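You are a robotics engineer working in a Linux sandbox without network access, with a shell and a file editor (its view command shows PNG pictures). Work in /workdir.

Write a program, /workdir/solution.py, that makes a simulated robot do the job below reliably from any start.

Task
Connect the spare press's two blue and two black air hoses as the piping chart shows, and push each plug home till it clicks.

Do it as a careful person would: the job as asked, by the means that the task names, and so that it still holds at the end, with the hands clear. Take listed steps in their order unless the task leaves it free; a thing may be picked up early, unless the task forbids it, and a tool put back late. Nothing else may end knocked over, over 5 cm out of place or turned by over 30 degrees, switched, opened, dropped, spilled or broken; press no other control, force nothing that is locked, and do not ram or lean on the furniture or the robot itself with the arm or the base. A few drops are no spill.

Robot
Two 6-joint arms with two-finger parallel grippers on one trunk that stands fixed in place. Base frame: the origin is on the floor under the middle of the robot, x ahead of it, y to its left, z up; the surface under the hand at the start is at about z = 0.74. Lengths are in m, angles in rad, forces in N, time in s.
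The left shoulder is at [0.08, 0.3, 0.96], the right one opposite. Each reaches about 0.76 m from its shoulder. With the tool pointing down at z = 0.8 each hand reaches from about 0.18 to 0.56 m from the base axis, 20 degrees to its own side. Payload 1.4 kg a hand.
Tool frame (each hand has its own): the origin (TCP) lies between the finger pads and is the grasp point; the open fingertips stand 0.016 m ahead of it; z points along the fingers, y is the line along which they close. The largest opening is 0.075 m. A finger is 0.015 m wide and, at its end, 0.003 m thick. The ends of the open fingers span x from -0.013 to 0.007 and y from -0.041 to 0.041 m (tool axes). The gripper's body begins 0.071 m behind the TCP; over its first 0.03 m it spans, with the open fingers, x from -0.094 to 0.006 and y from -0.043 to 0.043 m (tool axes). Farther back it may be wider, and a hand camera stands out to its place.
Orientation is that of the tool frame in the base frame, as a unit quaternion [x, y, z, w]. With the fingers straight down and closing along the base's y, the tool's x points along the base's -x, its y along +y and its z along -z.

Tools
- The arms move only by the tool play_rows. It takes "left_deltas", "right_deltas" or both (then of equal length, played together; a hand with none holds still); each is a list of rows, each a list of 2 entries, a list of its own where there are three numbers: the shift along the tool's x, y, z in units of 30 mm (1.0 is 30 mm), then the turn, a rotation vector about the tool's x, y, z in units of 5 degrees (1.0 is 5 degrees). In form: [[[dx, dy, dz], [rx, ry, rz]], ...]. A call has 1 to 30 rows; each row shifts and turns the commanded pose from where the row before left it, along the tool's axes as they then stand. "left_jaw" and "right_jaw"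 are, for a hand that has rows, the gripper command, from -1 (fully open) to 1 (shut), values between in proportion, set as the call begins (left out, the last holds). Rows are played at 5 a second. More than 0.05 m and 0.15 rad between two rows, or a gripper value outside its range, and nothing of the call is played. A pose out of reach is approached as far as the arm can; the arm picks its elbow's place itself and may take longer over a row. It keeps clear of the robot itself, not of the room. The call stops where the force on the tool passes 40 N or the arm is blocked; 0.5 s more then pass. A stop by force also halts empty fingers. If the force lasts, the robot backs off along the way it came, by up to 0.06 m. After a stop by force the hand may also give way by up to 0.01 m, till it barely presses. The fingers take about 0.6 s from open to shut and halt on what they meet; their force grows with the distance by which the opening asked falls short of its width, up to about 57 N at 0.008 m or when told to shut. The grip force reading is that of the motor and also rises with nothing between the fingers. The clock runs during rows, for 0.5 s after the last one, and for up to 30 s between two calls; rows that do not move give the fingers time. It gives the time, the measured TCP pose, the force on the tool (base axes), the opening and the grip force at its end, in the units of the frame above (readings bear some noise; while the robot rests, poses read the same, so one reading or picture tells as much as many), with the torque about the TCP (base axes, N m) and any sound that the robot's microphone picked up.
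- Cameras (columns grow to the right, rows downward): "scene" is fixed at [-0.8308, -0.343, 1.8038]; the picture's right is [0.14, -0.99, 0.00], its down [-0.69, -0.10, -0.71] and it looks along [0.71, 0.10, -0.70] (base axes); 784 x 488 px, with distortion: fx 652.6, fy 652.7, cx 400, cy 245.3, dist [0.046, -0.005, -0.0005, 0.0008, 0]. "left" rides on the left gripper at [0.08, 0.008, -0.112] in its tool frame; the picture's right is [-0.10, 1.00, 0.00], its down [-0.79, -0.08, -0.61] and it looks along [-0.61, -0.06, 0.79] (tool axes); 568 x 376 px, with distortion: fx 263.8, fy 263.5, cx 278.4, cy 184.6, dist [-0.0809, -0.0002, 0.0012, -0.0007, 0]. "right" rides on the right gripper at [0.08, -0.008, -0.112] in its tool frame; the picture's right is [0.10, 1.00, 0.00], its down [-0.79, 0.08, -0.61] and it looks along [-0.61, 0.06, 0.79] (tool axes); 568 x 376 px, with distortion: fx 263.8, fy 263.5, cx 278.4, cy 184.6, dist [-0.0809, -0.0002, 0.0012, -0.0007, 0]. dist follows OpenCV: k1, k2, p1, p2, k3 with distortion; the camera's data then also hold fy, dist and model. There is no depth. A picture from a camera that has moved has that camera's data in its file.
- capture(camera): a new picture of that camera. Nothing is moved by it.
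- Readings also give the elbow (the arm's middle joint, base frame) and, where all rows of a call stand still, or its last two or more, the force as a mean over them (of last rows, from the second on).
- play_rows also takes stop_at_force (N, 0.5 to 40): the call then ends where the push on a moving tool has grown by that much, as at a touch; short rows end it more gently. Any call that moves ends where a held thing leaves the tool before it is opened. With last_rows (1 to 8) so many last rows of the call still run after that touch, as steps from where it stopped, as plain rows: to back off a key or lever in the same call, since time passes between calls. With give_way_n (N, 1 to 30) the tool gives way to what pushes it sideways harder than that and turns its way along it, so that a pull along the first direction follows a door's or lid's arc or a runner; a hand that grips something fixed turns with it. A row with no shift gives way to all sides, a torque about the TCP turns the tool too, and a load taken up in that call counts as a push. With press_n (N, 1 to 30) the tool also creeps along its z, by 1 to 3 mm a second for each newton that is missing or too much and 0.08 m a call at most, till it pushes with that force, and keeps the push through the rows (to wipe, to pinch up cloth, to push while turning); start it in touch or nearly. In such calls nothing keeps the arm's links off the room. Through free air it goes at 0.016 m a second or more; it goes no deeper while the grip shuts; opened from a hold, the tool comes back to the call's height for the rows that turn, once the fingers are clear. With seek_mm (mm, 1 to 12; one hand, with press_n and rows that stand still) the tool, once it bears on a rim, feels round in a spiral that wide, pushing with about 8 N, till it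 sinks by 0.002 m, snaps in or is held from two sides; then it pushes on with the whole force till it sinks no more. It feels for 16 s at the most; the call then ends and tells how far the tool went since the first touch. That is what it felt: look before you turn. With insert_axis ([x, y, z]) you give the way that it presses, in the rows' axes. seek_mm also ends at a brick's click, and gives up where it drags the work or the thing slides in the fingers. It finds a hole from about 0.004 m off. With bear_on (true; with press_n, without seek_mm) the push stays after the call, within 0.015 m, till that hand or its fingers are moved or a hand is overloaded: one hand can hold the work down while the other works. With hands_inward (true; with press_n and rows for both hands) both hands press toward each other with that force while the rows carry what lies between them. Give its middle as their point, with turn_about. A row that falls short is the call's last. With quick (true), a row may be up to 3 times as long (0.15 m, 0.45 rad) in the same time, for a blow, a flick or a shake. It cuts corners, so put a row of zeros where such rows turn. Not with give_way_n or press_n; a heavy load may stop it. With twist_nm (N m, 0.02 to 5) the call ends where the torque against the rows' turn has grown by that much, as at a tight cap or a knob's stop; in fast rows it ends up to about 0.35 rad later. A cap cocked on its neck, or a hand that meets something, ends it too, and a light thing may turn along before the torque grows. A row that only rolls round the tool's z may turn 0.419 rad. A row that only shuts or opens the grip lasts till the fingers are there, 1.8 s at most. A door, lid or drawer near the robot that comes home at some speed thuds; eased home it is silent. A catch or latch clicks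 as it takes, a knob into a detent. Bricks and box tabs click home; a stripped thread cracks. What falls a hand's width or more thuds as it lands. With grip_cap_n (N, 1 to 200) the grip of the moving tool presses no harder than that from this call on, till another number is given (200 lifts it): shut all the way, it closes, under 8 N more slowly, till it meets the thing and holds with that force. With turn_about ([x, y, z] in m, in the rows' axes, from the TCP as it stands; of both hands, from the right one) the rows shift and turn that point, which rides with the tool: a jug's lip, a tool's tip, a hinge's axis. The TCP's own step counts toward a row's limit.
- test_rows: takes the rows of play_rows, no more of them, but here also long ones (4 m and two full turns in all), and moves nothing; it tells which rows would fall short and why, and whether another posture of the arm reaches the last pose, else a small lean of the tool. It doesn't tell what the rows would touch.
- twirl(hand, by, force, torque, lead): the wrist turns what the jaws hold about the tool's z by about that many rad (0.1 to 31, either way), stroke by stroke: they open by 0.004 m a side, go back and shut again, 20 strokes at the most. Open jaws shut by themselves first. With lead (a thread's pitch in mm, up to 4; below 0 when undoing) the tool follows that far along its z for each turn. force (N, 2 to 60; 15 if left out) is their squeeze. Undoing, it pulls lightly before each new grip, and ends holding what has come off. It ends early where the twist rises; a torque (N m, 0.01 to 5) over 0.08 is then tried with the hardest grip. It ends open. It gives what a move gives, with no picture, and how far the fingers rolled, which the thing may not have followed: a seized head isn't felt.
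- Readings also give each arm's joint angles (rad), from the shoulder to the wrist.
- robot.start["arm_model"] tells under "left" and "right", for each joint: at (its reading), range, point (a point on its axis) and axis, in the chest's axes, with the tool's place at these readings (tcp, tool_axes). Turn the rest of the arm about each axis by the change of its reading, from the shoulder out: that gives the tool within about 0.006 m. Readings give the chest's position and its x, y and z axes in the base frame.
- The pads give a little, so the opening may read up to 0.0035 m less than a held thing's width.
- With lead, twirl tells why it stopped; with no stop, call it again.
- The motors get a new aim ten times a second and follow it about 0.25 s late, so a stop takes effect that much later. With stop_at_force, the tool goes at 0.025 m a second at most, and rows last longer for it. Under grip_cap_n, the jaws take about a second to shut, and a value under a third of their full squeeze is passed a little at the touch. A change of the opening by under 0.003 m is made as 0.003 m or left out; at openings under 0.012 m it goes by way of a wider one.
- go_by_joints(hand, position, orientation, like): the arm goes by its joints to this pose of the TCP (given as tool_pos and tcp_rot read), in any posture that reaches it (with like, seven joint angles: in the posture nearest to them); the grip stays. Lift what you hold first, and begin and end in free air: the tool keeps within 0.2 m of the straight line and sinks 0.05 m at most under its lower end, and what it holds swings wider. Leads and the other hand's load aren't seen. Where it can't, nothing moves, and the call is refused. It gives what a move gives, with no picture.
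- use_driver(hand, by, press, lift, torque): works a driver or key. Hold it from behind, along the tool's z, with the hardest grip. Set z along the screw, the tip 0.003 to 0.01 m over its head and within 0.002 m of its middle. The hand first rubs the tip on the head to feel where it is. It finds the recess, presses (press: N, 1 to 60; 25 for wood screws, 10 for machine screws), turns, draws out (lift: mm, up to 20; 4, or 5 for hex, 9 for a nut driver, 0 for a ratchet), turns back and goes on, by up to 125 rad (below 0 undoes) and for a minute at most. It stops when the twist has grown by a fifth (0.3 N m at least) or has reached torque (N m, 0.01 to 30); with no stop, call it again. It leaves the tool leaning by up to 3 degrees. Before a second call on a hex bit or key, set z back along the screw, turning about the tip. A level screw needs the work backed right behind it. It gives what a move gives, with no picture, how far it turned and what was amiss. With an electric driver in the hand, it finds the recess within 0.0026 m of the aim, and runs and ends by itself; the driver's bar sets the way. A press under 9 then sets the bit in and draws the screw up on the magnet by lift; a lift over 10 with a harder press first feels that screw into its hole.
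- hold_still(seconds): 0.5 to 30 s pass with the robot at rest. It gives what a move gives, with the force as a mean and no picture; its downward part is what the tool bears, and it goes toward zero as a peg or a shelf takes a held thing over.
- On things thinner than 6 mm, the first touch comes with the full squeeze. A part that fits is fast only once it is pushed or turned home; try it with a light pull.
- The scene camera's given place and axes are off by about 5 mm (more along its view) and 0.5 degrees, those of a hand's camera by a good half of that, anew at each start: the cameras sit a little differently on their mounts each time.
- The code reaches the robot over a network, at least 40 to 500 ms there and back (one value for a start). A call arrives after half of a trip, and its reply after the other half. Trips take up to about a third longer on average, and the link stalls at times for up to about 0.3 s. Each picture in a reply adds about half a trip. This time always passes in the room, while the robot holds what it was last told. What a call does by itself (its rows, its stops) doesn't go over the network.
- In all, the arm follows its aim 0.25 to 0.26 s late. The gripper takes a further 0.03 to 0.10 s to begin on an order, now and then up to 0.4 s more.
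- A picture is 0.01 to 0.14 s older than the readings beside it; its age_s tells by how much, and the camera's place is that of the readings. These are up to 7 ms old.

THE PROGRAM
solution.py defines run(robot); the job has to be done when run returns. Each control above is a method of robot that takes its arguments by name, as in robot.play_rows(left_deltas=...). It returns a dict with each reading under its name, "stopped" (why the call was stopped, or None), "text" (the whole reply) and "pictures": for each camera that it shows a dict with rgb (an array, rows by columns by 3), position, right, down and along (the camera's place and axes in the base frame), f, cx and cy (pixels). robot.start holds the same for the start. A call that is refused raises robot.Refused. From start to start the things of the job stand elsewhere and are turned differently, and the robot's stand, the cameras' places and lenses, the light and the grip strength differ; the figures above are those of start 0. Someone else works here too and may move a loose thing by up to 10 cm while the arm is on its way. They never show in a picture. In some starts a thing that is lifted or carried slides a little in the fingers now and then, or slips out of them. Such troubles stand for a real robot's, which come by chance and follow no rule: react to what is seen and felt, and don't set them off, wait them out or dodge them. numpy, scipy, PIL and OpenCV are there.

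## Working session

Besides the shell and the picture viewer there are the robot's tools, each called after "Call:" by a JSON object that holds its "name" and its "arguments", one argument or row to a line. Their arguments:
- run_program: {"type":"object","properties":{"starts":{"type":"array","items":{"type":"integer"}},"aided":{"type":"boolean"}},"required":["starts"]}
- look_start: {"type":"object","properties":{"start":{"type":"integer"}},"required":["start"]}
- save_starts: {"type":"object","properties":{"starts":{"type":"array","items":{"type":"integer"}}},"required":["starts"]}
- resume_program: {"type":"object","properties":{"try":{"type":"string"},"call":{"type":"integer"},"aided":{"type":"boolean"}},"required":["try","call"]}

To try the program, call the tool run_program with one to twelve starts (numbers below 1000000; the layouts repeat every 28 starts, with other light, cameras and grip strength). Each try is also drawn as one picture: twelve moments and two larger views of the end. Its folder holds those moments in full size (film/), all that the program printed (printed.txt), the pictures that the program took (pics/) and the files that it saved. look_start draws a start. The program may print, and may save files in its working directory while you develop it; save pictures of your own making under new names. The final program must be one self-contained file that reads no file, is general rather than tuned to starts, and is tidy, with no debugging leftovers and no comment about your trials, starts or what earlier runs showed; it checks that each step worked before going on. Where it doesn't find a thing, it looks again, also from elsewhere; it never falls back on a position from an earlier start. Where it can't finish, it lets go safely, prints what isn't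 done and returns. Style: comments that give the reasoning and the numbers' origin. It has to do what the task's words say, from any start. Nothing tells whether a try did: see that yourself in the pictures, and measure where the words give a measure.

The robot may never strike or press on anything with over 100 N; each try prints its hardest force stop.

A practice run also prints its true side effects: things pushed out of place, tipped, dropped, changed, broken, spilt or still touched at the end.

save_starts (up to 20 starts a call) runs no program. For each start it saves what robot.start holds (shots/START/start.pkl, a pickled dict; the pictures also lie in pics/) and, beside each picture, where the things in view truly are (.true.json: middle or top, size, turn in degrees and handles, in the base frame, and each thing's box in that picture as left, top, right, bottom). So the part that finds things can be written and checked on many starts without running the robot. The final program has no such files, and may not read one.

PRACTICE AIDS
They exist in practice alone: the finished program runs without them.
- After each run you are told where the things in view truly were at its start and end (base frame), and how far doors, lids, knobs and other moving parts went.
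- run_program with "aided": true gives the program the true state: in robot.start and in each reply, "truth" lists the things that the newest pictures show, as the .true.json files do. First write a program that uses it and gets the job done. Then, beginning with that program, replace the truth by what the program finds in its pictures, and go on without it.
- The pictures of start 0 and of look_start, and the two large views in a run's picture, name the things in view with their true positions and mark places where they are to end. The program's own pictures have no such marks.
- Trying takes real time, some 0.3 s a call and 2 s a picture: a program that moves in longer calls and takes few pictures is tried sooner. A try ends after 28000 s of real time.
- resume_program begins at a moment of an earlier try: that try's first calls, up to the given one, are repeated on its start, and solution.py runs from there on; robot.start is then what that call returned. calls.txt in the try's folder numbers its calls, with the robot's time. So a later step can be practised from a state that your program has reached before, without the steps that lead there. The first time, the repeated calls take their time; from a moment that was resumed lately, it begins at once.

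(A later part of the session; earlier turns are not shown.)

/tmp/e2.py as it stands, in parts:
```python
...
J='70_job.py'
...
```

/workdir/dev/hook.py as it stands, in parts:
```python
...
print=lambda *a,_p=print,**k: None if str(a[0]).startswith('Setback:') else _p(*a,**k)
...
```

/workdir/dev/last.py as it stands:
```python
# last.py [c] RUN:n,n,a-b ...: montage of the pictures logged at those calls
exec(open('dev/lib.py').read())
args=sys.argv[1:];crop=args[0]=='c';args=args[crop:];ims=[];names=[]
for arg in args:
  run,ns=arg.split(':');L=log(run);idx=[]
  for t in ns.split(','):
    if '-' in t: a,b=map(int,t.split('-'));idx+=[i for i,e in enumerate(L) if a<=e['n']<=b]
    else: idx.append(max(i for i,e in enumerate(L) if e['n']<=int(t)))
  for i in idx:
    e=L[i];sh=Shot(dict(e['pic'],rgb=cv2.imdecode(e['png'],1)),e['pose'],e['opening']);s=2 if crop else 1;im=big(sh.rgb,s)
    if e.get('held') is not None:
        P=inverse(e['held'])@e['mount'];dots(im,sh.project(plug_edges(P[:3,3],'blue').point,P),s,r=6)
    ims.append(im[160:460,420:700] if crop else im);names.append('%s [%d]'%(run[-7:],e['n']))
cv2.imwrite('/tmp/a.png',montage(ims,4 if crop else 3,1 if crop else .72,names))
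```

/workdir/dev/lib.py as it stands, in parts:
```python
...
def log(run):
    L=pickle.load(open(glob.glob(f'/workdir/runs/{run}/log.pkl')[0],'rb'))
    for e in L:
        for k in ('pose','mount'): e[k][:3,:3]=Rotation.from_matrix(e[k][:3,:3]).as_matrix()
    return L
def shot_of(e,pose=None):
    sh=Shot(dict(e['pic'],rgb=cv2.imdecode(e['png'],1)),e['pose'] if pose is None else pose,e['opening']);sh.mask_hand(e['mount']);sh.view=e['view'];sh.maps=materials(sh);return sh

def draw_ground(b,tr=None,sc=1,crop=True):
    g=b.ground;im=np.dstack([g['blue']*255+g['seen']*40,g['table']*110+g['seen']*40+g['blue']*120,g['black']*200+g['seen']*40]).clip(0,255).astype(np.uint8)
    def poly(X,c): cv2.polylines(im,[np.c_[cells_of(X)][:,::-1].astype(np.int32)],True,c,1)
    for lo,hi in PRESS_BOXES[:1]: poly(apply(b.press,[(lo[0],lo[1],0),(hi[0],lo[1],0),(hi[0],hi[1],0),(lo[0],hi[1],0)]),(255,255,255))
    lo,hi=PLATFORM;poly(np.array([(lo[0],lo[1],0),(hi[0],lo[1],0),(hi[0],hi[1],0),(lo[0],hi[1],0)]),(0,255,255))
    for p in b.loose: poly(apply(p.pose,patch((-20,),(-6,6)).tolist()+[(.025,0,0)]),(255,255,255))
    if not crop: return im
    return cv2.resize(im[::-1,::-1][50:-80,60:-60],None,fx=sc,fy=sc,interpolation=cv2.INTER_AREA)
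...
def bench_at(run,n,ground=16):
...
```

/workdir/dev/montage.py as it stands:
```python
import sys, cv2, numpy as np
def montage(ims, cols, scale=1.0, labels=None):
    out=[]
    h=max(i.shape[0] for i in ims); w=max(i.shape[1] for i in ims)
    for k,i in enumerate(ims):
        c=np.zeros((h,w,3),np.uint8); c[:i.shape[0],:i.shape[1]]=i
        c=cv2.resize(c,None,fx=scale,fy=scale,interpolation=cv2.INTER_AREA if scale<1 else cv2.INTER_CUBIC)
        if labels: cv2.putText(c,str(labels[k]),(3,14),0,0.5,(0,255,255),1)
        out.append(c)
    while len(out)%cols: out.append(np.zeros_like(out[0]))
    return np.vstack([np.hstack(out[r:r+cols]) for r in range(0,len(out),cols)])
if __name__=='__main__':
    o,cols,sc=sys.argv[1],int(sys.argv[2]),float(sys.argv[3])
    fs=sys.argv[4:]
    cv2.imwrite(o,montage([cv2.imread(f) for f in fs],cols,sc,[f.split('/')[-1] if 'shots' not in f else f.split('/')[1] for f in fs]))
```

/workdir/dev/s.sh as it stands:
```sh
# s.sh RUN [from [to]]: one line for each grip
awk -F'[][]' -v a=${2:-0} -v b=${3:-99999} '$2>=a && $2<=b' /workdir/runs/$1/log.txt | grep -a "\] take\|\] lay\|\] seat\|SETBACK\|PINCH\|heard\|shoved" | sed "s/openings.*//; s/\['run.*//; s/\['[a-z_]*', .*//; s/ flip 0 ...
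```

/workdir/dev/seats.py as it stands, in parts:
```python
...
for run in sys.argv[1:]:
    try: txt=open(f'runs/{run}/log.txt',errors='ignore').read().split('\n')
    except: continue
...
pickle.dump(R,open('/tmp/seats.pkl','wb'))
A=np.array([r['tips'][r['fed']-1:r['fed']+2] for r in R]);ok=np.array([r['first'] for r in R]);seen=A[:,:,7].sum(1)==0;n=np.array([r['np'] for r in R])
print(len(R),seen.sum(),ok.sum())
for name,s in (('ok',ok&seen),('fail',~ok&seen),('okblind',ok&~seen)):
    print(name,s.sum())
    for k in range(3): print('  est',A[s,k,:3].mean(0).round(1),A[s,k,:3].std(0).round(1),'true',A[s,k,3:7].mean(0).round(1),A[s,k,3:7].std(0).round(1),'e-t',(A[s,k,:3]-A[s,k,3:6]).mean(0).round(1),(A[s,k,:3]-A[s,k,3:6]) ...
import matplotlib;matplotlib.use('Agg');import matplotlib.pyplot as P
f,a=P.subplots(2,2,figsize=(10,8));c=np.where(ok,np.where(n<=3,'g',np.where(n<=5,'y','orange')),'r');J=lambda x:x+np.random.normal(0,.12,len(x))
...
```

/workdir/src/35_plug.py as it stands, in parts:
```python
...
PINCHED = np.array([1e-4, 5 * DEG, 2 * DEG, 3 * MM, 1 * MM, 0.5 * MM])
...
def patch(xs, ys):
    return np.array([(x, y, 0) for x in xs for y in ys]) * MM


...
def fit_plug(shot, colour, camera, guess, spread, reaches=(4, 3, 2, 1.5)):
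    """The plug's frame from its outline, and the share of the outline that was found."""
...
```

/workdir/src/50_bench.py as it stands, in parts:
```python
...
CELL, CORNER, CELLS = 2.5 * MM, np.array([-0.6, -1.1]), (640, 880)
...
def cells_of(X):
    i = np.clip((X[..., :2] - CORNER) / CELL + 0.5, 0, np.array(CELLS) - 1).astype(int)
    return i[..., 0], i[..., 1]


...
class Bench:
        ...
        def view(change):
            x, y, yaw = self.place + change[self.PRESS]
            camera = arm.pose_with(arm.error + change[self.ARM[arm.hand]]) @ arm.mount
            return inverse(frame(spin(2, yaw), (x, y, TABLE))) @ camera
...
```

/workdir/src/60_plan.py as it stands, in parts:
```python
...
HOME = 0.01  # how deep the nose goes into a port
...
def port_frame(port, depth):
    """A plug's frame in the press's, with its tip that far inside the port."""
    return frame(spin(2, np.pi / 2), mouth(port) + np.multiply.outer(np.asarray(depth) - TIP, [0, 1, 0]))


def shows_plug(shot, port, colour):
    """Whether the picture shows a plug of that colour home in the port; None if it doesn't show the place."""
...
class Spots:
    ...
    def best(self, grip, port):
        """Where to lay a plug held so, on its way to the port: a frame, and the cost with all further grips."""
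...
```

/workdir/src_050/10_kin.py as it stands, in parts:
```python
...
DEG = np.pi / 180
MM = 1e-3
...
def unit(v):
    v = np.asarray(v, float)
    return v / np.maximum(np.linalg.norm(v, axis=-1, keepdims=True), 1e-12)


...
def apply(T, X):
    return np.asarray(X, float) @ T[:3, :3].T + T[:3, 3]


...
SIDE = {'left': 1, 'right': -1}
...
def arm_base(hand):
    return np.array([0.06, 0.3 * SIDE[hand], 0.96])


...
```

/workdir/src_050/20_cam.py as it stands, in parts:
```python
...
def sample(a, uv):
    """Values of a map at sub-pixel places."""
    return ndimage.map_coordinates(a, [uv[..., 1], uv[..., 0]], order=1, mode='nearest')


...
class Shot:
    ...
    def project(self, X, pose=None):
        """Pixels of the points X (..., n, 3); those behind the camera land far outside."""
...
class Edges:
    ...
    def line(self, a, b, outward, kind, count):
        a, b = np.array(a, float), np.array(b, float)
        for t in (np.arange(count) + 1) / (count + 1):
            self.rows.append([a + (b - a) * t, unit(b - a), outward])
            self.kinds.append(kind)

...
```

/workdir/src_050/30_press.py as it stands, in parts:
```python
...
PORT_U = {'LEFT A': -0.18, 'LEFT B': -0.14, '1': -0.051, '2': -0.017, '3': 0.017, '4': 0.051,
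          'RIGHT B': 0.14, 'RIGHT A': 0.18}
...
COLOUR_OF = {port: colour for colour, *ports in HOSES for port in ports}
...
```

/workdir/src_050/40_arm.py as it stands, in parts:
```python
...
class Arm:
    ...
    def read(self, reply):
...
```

View /tmp/a.png

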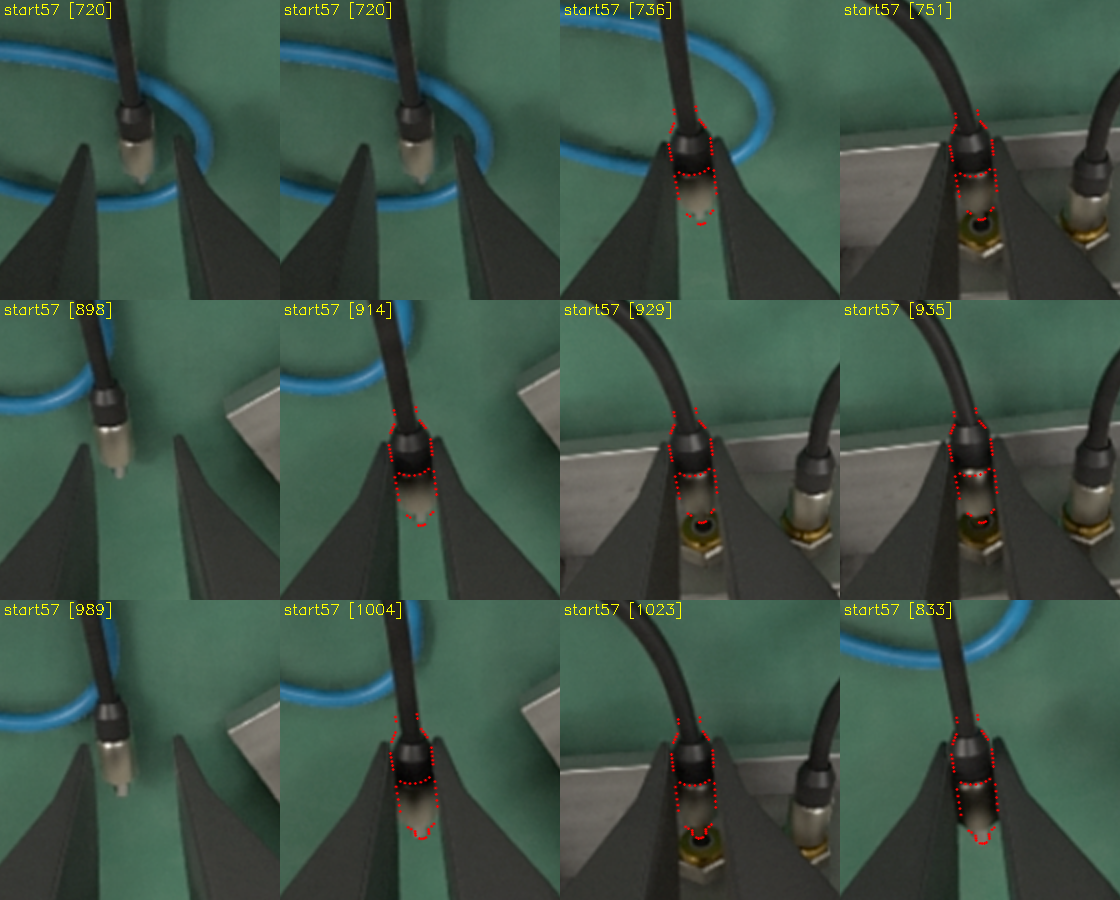

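```bash
cd /workdir && cat >> dev/lib.py <<'EOF'
def scatter(x,y,c,title,xl,yl,W=420,H=340):
    im=np.full((H,W,3),255,np.uint8);f=lambda a,b:(int(30+(a-xl[0])/(xl[1]-xl[0])*(W-40)),int(H-20-(b-yl[0])/(yl[1]-yl[0])*(H-45)))
    for a in np.linspace(*xl,5): cv2.line(im,f(a,yl[0]),f(a,yl[1]),(220,)*3);cv2.putText(im,'%g'%a,(f(a,0)[0]-12,H-5),0,.4,(0,0,0))
    for b in np.linspace(*yl,5): cv2.line(im,f(xl[0],b),f(xl[1],b),(220,)*3);cv2.putText(im,'%g'%b,(0,f(0,b)[1]),0,.4,(0,0,0))
    for a,b,k in zip(x,y,c): cv2.circle(im,f(np.clip(a,*xl),np.clip(b,*yl)),3,{'g':(0,160,0),'y':(0,200,200),'o':(0,120,255),'r':(0,0,255),'b':(255,0,0)}[k],-1 if k!='g' else 1)
    cv2.putText(im,title,(30,14),0,.45,(0,0,0));return im
EOF
python3 - <<'EOF'
s=open('/workdir/dev/seats.py').read()
s=s.replace("seen=A[:,:,7].sum(1)==0;","seen=(A[:,:,7].sum(1)==0)&(np.abs(A[:,:,3:6]).max((1,2))<12)&(A[:,0,4]!=A[:,1,4]);")
s=s[:s.index('import matplotlib')].replace(",('okblind',ok&~seen)","")+'''
c=np.where(ok,np.where(n<=3,'g',np.where(n<=5,'y','o')),'r');J=lambda x:x+np.random.normal(0,.12,len(x))
ims=[scatter(x[seen],y[seen],c[seen],*l) for x,y,l in zip((A[:,1,1],A[:,0,1]-A[:,0,4],A[:,0,5],A[:,1,1]),(A[:,0,5]-A[:,0,2],A[:,0,2]-A[:,0,5],J(A[:,0,6]),A[:,2,1]),(('est v at 4N / true-est z before',(-4,8),(-4,8)),('e-t v / e-t z',(-4,8),(-8,4)),('true z / true tilt before',(-4,8),(-8,8)),('est v 4N / 11N',(-4,8),(0,12))))]
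cv2.imwrite('/tmp/a.png',np.vstack([np.hstack(ims[:2]),np.hstack(ims[2:])]))
'''
open('/workdir/dev/seats.py','w').write(s)
EOF
python3 dev/seats.py $(cd runs; ls -d 04[4-9]_* 05*_*)
```

```text
244 207 221
ok 194
  est [-0.  -3.7  0. ] [0.9 1.3 0.8] true [-0.  -5.   1.5  1.2] [1.1 1.9 1.3 2.1] e-t [-0.   1.3 -1.5] [0.7 1.4 1.1]
  est [ 0.   2.  -0.3] [1.  1.7 0.9] true [0.1 0.6 1.2 0.5] [1.1 1.7 1.1 2.1] e-t [-0.1  1.3 -1.5] [0.7 1.4 1.1]
  est [-0.   5.3 -0.5] [0.6 2.  0.8] true [0.  3.9 0.9 1.4] [0.8 1.9 1.3 2.6] e-t [-0.   1.4 -1.4] [0.6 1.4 1.3]
fail 13
  est [ 0.3 -3.9  0. ] [0.7 1.1 0.3] true [ 0.1 -1.9 -0.3  1.2] [0.9 3.  3.2 5.2] e-t [ 0.2 -1.9  0.4] [0.7 2.9 3. ]
  est [ 0.2 -1.2 -1. ] [1.3 2.9 0.8] true [ 0.1  0.7 -1.3  0.7] [1.1 0.7 3.3 5.4] e-t [ 0.1 -1.9  0.3] [0.8 3.  2.9]
  est [ 0.3  1.  -2.1] [1.1 3.2 2.7] true [ 0.2  2.  -0.9  5.5] [ 0.8  2.6  3.6 11.6] e-t [ 0.1 -1.  -1.3] [0.8 3.3 4.6]
```

View /tmp/a.png

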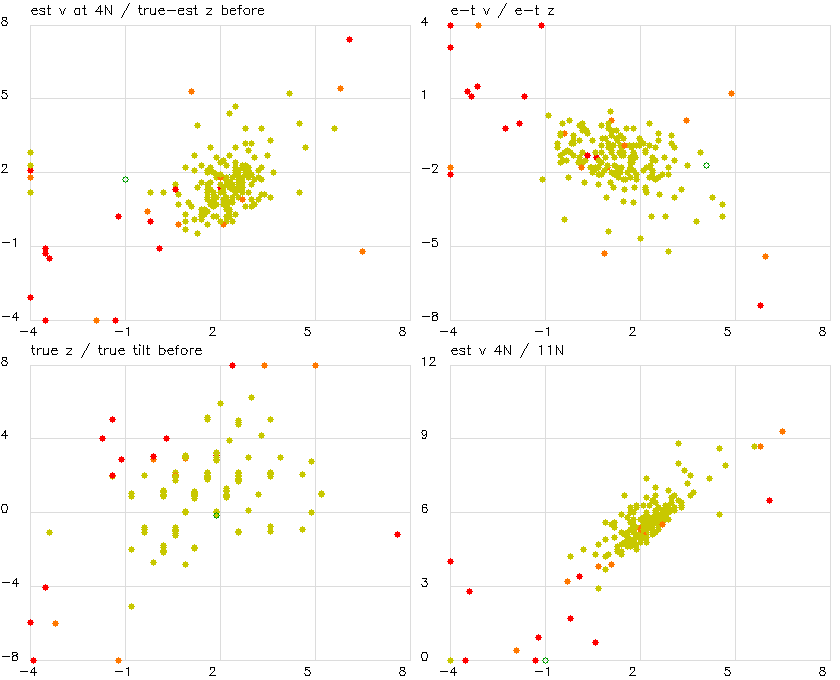

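```bash
cd /workdir && python3 dev/tops.py $(cd runs; ls -d 058_* 057_* 056_* 055_* 054_*) | cut -c1-200; cat dev/tops.py; ls runs/058_start56 runs/058_start56/film; sh dev/s.sh 058_start56 | cut -c1-130 | tail -12
```

```text
054_start10 corner (397,-359) yaw 3 blaL(-62,-159,773)^785 blaR(90,-170,767)^785 bluL(-117,-164,773)^786 bluR(77,-151,784)^787
054_start25 corner (95,-133) yaw -41 blaL(-63,-165,775)^787 blaR(106,-173,782)^789 bluL(-95,-163,773)^793 bluR(89,-150,775)^785
054_start44 corner (82,-125) yaw -46 blaL(-62,-160,781)^786 blaR(107,-167,776)^787 bluL(-112,-163,767)^786 bluR(82,-150,769)^785
import sys,os
exec(open('dev/lib.py').read())
for run in sys.argv[1:]:
    if not os.path.exists(f'runs/{run}/log.pkl'): continue
    L=log(run)
    if not L or len(L[-1]['plugged'])<8: continue
    got={}
    for e in L[::-1]:
        if len(e['plugged'])<8: break
        P=frame(spin(2,e['place'][2]),(*e['place'][:2],TABLE))
        for t in e['truth'] or []:
            if 'air hose' in t['name']:
                c=apply(inverse(P),t['centre']);got.setdefault((t['name'][:3]+('R' if c[0]>0 else 'L')),'(%d,%d,%d)^%d'%(c[0]*1e3,c[1]*1e3,t['centre'][2]*1e3,t['top_z']*1e3))
    C=apply(inverse(P),[(0.16,-.43,.8),(0.16,.43,.8)]);c=C[np.abs(C[:,0]).argmin()]
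    print(run,'corner (%d,%d)'%(c[0]*1e3,c[1]*1e3),'yaw %d'%(e['place'][2]/DEG+90),*['%s%s'%(k,got[k]) for k in sorted(got)])
runs/058_start56:
calls.txt
film
film.png
log.pkl
log.txt
moves.pkl
pics
printed.txt
solution.py

runs/058_start56/film:
00_0s.png
01_60s.png
02_114s.png
03_172s.png
04_272s.png
05_423s.png
06_664s.png
07_880s.png
08_1087s.png
09_1274s.png
10_1575s.png
11_1888s.png
[401] take blue (-512,-115,65) left p24 c0.10 | seat LEFT A | !! sits badly in the fingers  | lay (-520,-119,59) low
[463] take black (-330,-101,-39) right p12 c0.08 | PINCH 0.17 | lay (479,-210,0) 
[509] take black (347,-78,27) right p6 c0.32 | seat RIGHT B | snap
[566] take black (344,-105,-47) right p6 c0.15 | seat 4 | snap
[637] take black (-273,-81,-2) right p12 c0.00 | seat LEFT B | snap
[700] take black (-257,-134,44) right p12 c0.00 | seat 3 | snap
[766] take blue (-361,-199,10) right p12 c0.07 | PINCH 0.17 | lay (-211,-131,45) 
[806] take blue (-359,-55,59) right p12 c0.15 | seat LEFT A | snap
[879] take blue (-316,-136,42) right p12 c0.51 | seat 1 | snap
[971] take blue (323,-92,-175) right flip 1 p12 c0.12 | PINCH 0.17 | lay (399,-250,0) 
[1009] take blue (427,-88,-15) right p12 c0.42 | seat RIGHT A | snap
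[1082] take blue (337,-131,-47) right p12 c0.22 | seat 2 | snapTraceback (most recent call last):
  File "/workdir/dev/tops.py", line 15, in <module>
    print(run,'corner (%d,%d)'%(c[0]*1e3,c[1]*1e3),'yaw %d'%(e['place'][2]/DEG+90),*['%s%s'%(k,got[k]) for k in sorted(got)])
                                                             ~~~~~~~~~~^^^
TypeError: 'NoneType' object is not subscriptable
```

```bash
cd /workdir && sed -i "s/if 'air hose' in t\['name'\]:/if 'air hose' in t['name'] and P is not None:/; s/for k in sorted(got)\])/for k in sorted(got)]) /" dev/tops.py; sed -i "s/print(run,'corner/got and print(run,'corner/" dev/tops.py; python3 - <<'EOF'
s=open('/workdir/dev/tops.py').read()
s=s.replace("got={}","got={};e0=L[-1]").replace("e['place'][2]/DEG+90","e0['place'][2]/DEG+90").replace("if len(e['plugged'])<8: break","if len(e['plugged'])<8 or e['place'] is None: break")
open('/workdir/dev/tops.py','w').write(s)
EOF
python3 dev/tops.py $(cd runs; ls -d 058_* 057_* 056_* 055_*) | cut -c1-200; python3 dev/last.py 058_start56:1127,1133,1140 058_start74:650,759,1215
```

```text
055_start25 corner (93,-128) yaw -38 blaL(-57,-160,775)^787 blaR(111,-169,782)^789 bluL(-89,-156,773)^793 bluR(95,-146,775)^785
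056_start25 corner (93,-128) yaw -37 blaL(-67,-164,775)^787 blaR(101,-173,782)^789 bluL(-100,-161,773)^793 bluR(85,-150,775)^785
057_start15 corner (-415,-386) yaw -1 blaL(-57,-160,774)^785 blaR(93,-169,768)^785 bluL(-111,-165,778)^786 bluR(82,-153,784)^787
057_start19 corner (417,-399) yaw 5 blaL(-61,-160,775)^785 blaR(94,-169,771)^785 bluL(-118,-164,780)^787 bluR(78,-156,784)^788
057_start23 corner (-427,-344) yaw 1 blaL(-60,-161,771)^785 blaR(80,-168,767)^786 bluL(-114,-165,777)^785 bluR(80,-153,774)^786
057_start26 corner (-53,-143) yaw 52 blaL(-62,-161,774)^785 blaR(82,-172,779)^785 bluL(-115,-167,778)^786 bluR(82,-154,781)^788
057_start27 corner (126,-140) yaw -48 blaL(-61,-164,781)^786 blaR(98,-172,775)^786 bluL(-114,-166,768)^786 bluR(90,-144,772)^785
058_start56 corner (119,-139) yaw -29 blaL(-59,-161,771)^785 blaR(105,-169,776)^785 bluL(-113,-164,769)^786 bluR(96,-138,789)^796
058_start58 corner (411,-377) yaw 2 blaL(-60,-161,774)^785 blaR(85,-170,775)^785 bluL(-114,-166,779)^786 bluR(86,-154,781)^789
058_start59 corner (99,-152) yaw -32 blaL(-59,-162,785)^788 blaR(99,-172,780)^786 bluL(-112,-165,773)^785 bluR(86,-151,774)^785
058_start61 corner (117,-145) yaw -30 blaL(-62,-163,785)^791 blaR(97,-172,781)^786 bluL(-115,-167,773)^786 bluR(88,-147,774)^785
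058_start62 corner (-354,-372) yaw -5 blaL(-58,-158,775)^785 blaR(50,-129,770)^786 bluL(-111,-163,779)^785 bluR(85,-152,784)^786
058_start65 corner (-36,-119) yaw 40 blaL(-65,-152,773)^785 blaR(80,-166,779)^785 bluL(-118,-160,778)^786 bluR(78,-149,782)^788
```

View /tmp/a.png

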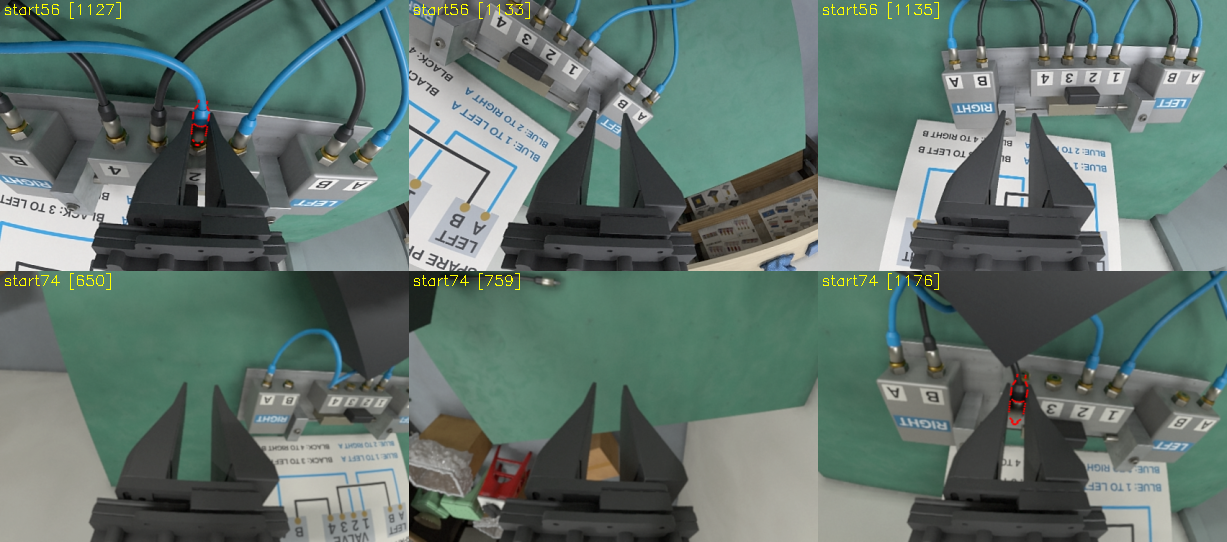

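```bash
cd /workdir && cat > dev/starts.py <<'EOF'
exec(open('dev/lib.py').read())
import os,re
ims=[];names=[];best={}
for r in sorted(os.listdir('runs')):
    if os.path.exists(f'runs/{r}/log.pkl') and os.path.exists(f'runs/{r}/log.txt'):
        t=open(f'runs/{r}/log.txt',errors='ignore').read();m=re.search(r'\[(\d+)\] scan (.*)',t)
        if m and 'room wanted' in t and int(m.group(1))<60 and len(m.group(2).split())>=6: best[int(r.split('start')[1])%28]=(r,int(m.group(1)))
print(best);pickle.dump(best,open('dev/firsts.pkl','wb'))
order=[2,4,6,7,8,10,15,19,23,24,0,3,5,12,14,16,18,20,22,25,27,1,9,11,13,17,21,26]
for s in order:
    if s not in best: continue
    j,b=bench_at(*best[s],30);im=draw_ground(b,crop=False)
    for h in SIDE:
        x=cells_of(arm_base(h));cv2.circle(im,(int(x[1]),int(x[0])),int(.5/CELL),(200,200,200),1)
    u,v=np.meshgrid(np.arange(-.66,.66,.0025),np.arange(.24,-.42,-.0025))
    ims.append(im[cells_of(apply(b.press,np.dstack([u,v,0*u])))]);names.append(str(s))
cv2.imwrite('/tmp/a.png',montage(ims,4,.66,names))
EOF
python3 dev/starts.py
```

```text
{2: ('058_start58', 43), 0: ('058_start56', 33), 1: ('058_start57', 33), 6: ('058_start62', 44), 7: ('058_start63', 42), 18: ('058_start74', 36), 24: ('049_start52', 43), 4: ('047_start4', 43), 11: ('047_start11', 37), 14: ('050_start42', 34), 20: ('047_start20', 34), 12: ('050_start40', 36), 21: ('049_start49', 32), 8: ('048_start8', 43), 16: ('054_start44', 38), 17: ('049_start17', 36), 22: ('050_start22', 32), 25: ('054_start25', 40), 10: ('054_start10', 40), 26: ('057_start26', 31), 15: ('057_start15', 44), 19: ('057_start19', 41), 23: ('057_start23', 42), 27: ('057_start27', 38), 3: ('058_start59', 33), 5: ('058_start61', 33), 9: ('058_start65', 37), 13: ('058_start69', 31)}
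```

View /tmp/a.png

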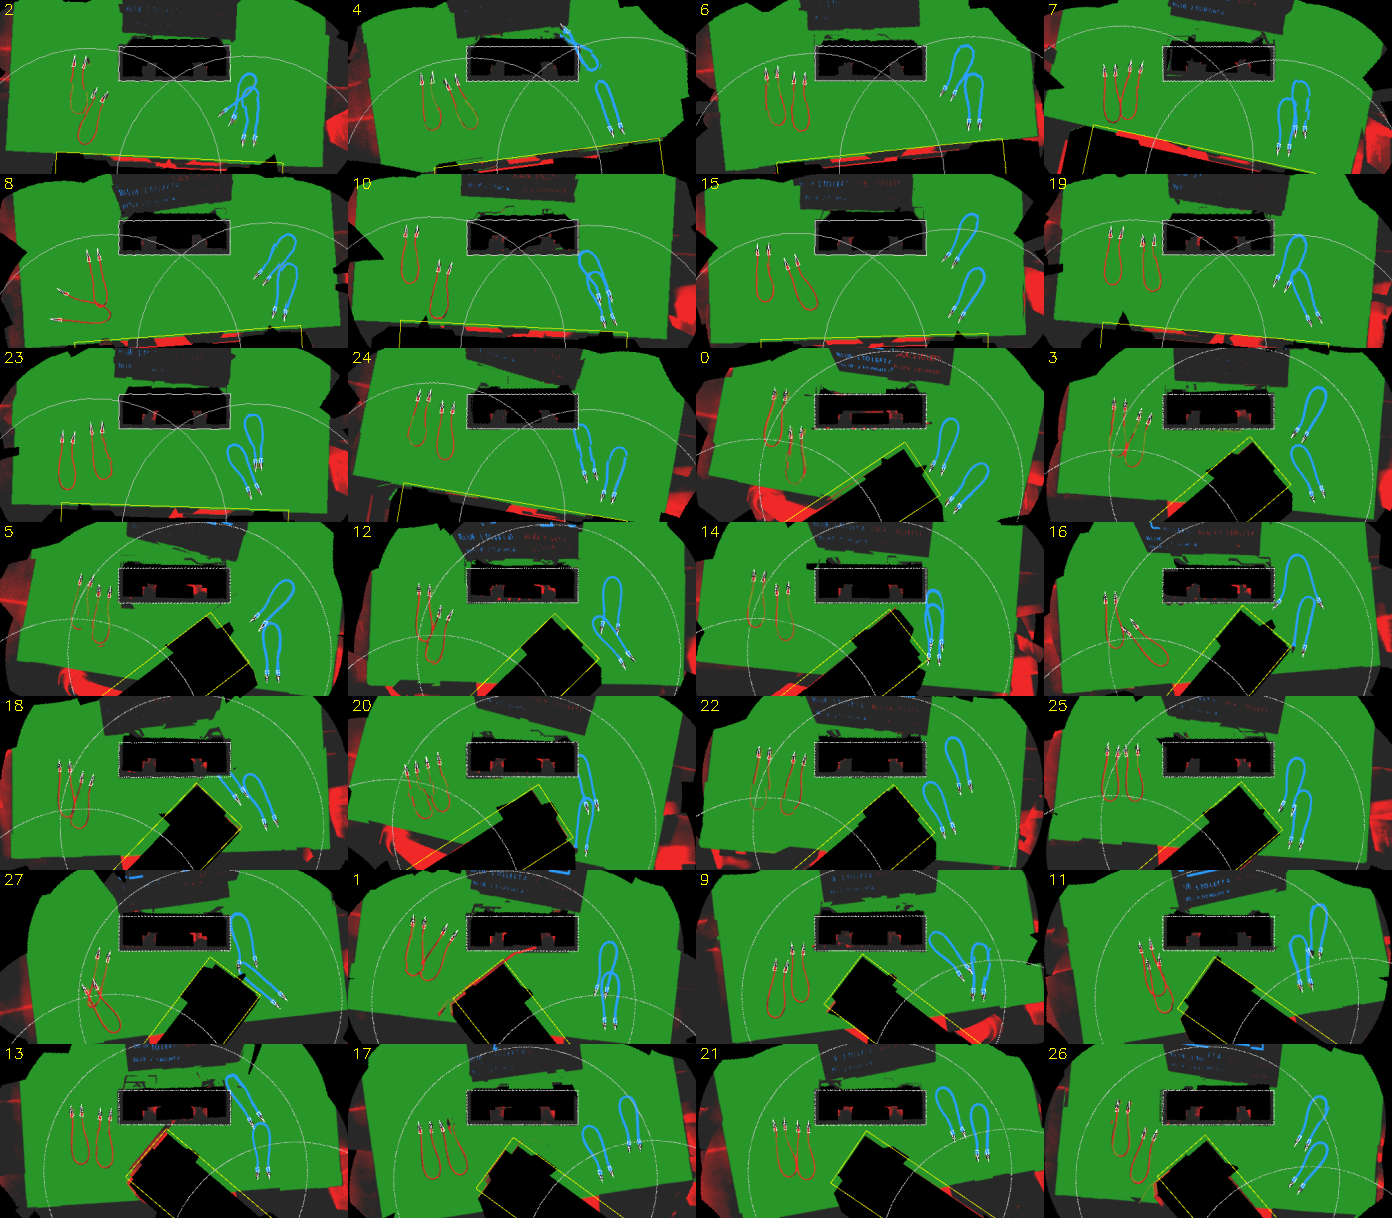

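```bash
cd /workdir && cat > dev/t2.py <<'EOF'
exec(open('dev/lib.py').read())
import os,re
def figs(shot,port):
    colour=COLOUR_OF[port];home, eye = port_frame(port, HOME), shot.view[:3, 3]
    collar = apply(home, patch((-15, -12.5, -10), (-2.5, 0, 2.5))) + unit((eye - home[:3, 3]) * [1, 0, 1]) * 5 * MM
    uv = shot.project(collar, shot.view);tail=shot.project(apply(home,patch((-30,),(0,))),shot.view)
    return sample(shot.maps[colour], uv).mean(),fit_plug(shot, colour, shot.view, home, PINCHED, (2, 1.5))[1],tail[0,1],np.linalg.norm(eye-home[:3,3])
tot=0
for run in sorted(os.listdir('runs')):
    if run[:3] not in('054','055','056','057','058'): continue
    L=log(run)
    for e in [e for e in L if len(e['plugged'])==8 and e['view'] is not None and e['held'] is None]:
        sh=shot_of(e)
        for p in PORT_U:
            v=shows_plug(sh,p,COLOUR_OF[p]);tot+=v is not None
            if v is not None and not v: print(run,e['n'],p,np.round(figs(sh,p),2))
print(tot)
# spring-back
for run in sorted(os.listdir('runs')):
    if run[:3]<'049' or not os.path.exists(f'runs/{run}/log.txt'): continue
    T=open(f'runs/{run}/log.txt',errors='ignore').read().split('\n');anchor=None;spot=None
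    for l in T:
        m=re.search(r"choose .* \((True|False), (None|'.*')\)",l)
        if m: anchor=eval(m.group(2))
        m=re.search(r"\] lay \((.*?)\) \(False",l)
        if m and anchor: spot=np.array(eval(m.group(1)),float);an=anchor
        m=re.search(r"\] take \w+ \((.*?)\)",l)
        if m and spot is not None:
            got=np.array(eval(m.group(1)),float);d=np.array([-np.sin(spot[2]*DEG),np.cos(spot[2]*DEG)]);B=np.array([PORT_U[an]*1e3,-260])
            mis=spot[:2]-200*d-B
            if np.linalg.norm(got[:2]-spot[:2])<120: print(run[4:],spot,'r %d'%np.linalg.norm(spot[:2]-B),'mis along %d across %d'%(mis@d,np.cross(np.r_[d,0],np.r_[mis,0])[2]),'-> moved along %d across %d'%((got-spot)[:2]@d,np.cross(np.r_[d,0],np.r_[(got-spot)[:2],0])[2]),'turn',got[2]-spot[2],'r %d'%np.linalg.norm(got[:2]-B))
            spot=None
EOF
python3 dev/t2.py | cut -c1-150 | head -70
```

```text
058_start69 834 3 [  0.14   0.45 -15.65   0.29]
058_start69 842 3 [  0.16   0.51 -11.18   0.28]
222
start14 [-320. -119.   45.] r 228 mis along 26 across 27 -> moved along -8 across -7 turn 5.0 r 219
start14 [-320. -120.   59.] r 228 mis along 26 across -27 -> moved along -20 across -5 turn -9.0 r 208
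start14 [-320. -119.   59.] r 228 mis along 26 across -28 -> moved along -26 across -6 turn -9.0 r 203
start14 [279. -79. -14.] r 206 mis along 0 across -52 -> moved along -24 across 13 turn -43.0 r 179
start14 [319. -79. -45.] r 228 mis along 26 across 29 -> moved along -63 across 26 turn -20.0 r 172
start14 [ 359. -120.  -59.] r 227 mis along 25 across 27 -> moved along -66 across 31 turn -28.0 r 170
start14 [-360. -160.   59.] r 241 mis along 40 across 27 -> moved along -50 across -30 turn -2.0 r 189
start14 [-360. -159.   59.] r 242 mis along 40 across 26 -> moved along -51 across -28 turn -4.0 r 189
start14 [-360. -159.   59.] r 242 mis along 40 across 26 -> moved along -47 across -27 turn -3.0 r 192
start16 [ 439. -120.  -75.] r 330 mis along 125 across 57 -> moved along -58 across 15 turn -34.0 r 276
start16 [ 399. -159.  -90.] r 277 mis along 59 across 101 -> moved along -64 across 12 turn -17.0 r 225
start16 [ 399. -159.  -90.] r 277 mis along 59 across 101 -> moved along -51 across 7 turn -23.0 r 234
start16 [ 439. -200.  -90.] r 304 mis along 99 across 59 -> moved along -78 across 13 turn -36.0 r 232
start16 [-400. -280.   90.] r 220 mis along 20 across 20 -> moved along -19 across -11 turn 2.0 r 201
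start52 [-320. -160.   59.] r 172 mis along -28 across -13 -> moved along -78 across -24 turn 16.0 r 100
start22 [-400. -280.   90.] r 220 mis along 20 across 20 -> moved along -44 across -38 turn -3.0 r 176
start74 [ 399. -240.  -90.] r 259 mis along 59 across 19 -> moved along -59 across 86 turn 42.0 r 225
start74 [ 359. -120.  -59.] r 259 mis along 59 across 7 -> moved along -61 across 43 turn -2.0 r 205
start74 [319. -80. -45.] r 253 mis along 53 across 0 -> moved along -18 across 12 turn -2.0 r 235
start26 [-359.  -79.   45.] r 284 mis along 82 across 26 -> moved along -66 across -29 turn -10.0 r 216
start44 [319. -79. -45.] r 254 mis along 54 across 1 -> moved along -14 across 4 turn -28.0 r 240
start57 [319. -39. -45.] r 284 mis along 82 across 29 -> moved along -70 across 4 turn 7.0 r 215
start57 [279. -39. -29.] r 261 mis along 60 across -14 -> moved along -53 across 12 turn -1.0 r 206
start57 [279. -39. -29.] r 261 mis along 60 across -14 -> moved along -53 across 13 turn 1.0 r 207
start57 [279. -40. -29.] r 260 mis along 59 across -14 -> moved along -71 across -21 turn -105.0 r 191
start61 [-400. -200.   75.] r 228 mis along 28 across -1 -> moved along -11 across -6 turn -2.0 r 216
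start63 [   0. -159.   45.] r 172 mis along -29 across 27 -> moved along -7 across -4 turn 28.0 r 164
start74 [-280. -120.   45.] r 172 mis along -30 across -28 -> moved along -9 across -4 turn -5.0 r 163
start74 [279. -79. -29.] r 228 mis along 25 across -33 -> moved along -13 across 8 turn 5.0 r 213
start74 [279. -79. -29.] r 228 mis along 25 across -33 -> moved along -10 across 5 turn 4.0 r 217
start74 [279. -79. -29.] r 228 mis along 25 across -33 -> moved along -7 across 5 turn 2.0 r 219
start74 [279. -79. -29.] r 228 mis along 25 across -33 -> moved along -74 across 0 turn 17.0 r 155
start74 [319. -79. -45.] r 254 mis along 54 across 1 -> moved along -24 across 9 turn 12.0 r 230
start74 [319. -79. -45.] r 254 mis along 54 across 1 -> moved along -22 across 9 turn 12.0 r 232
```

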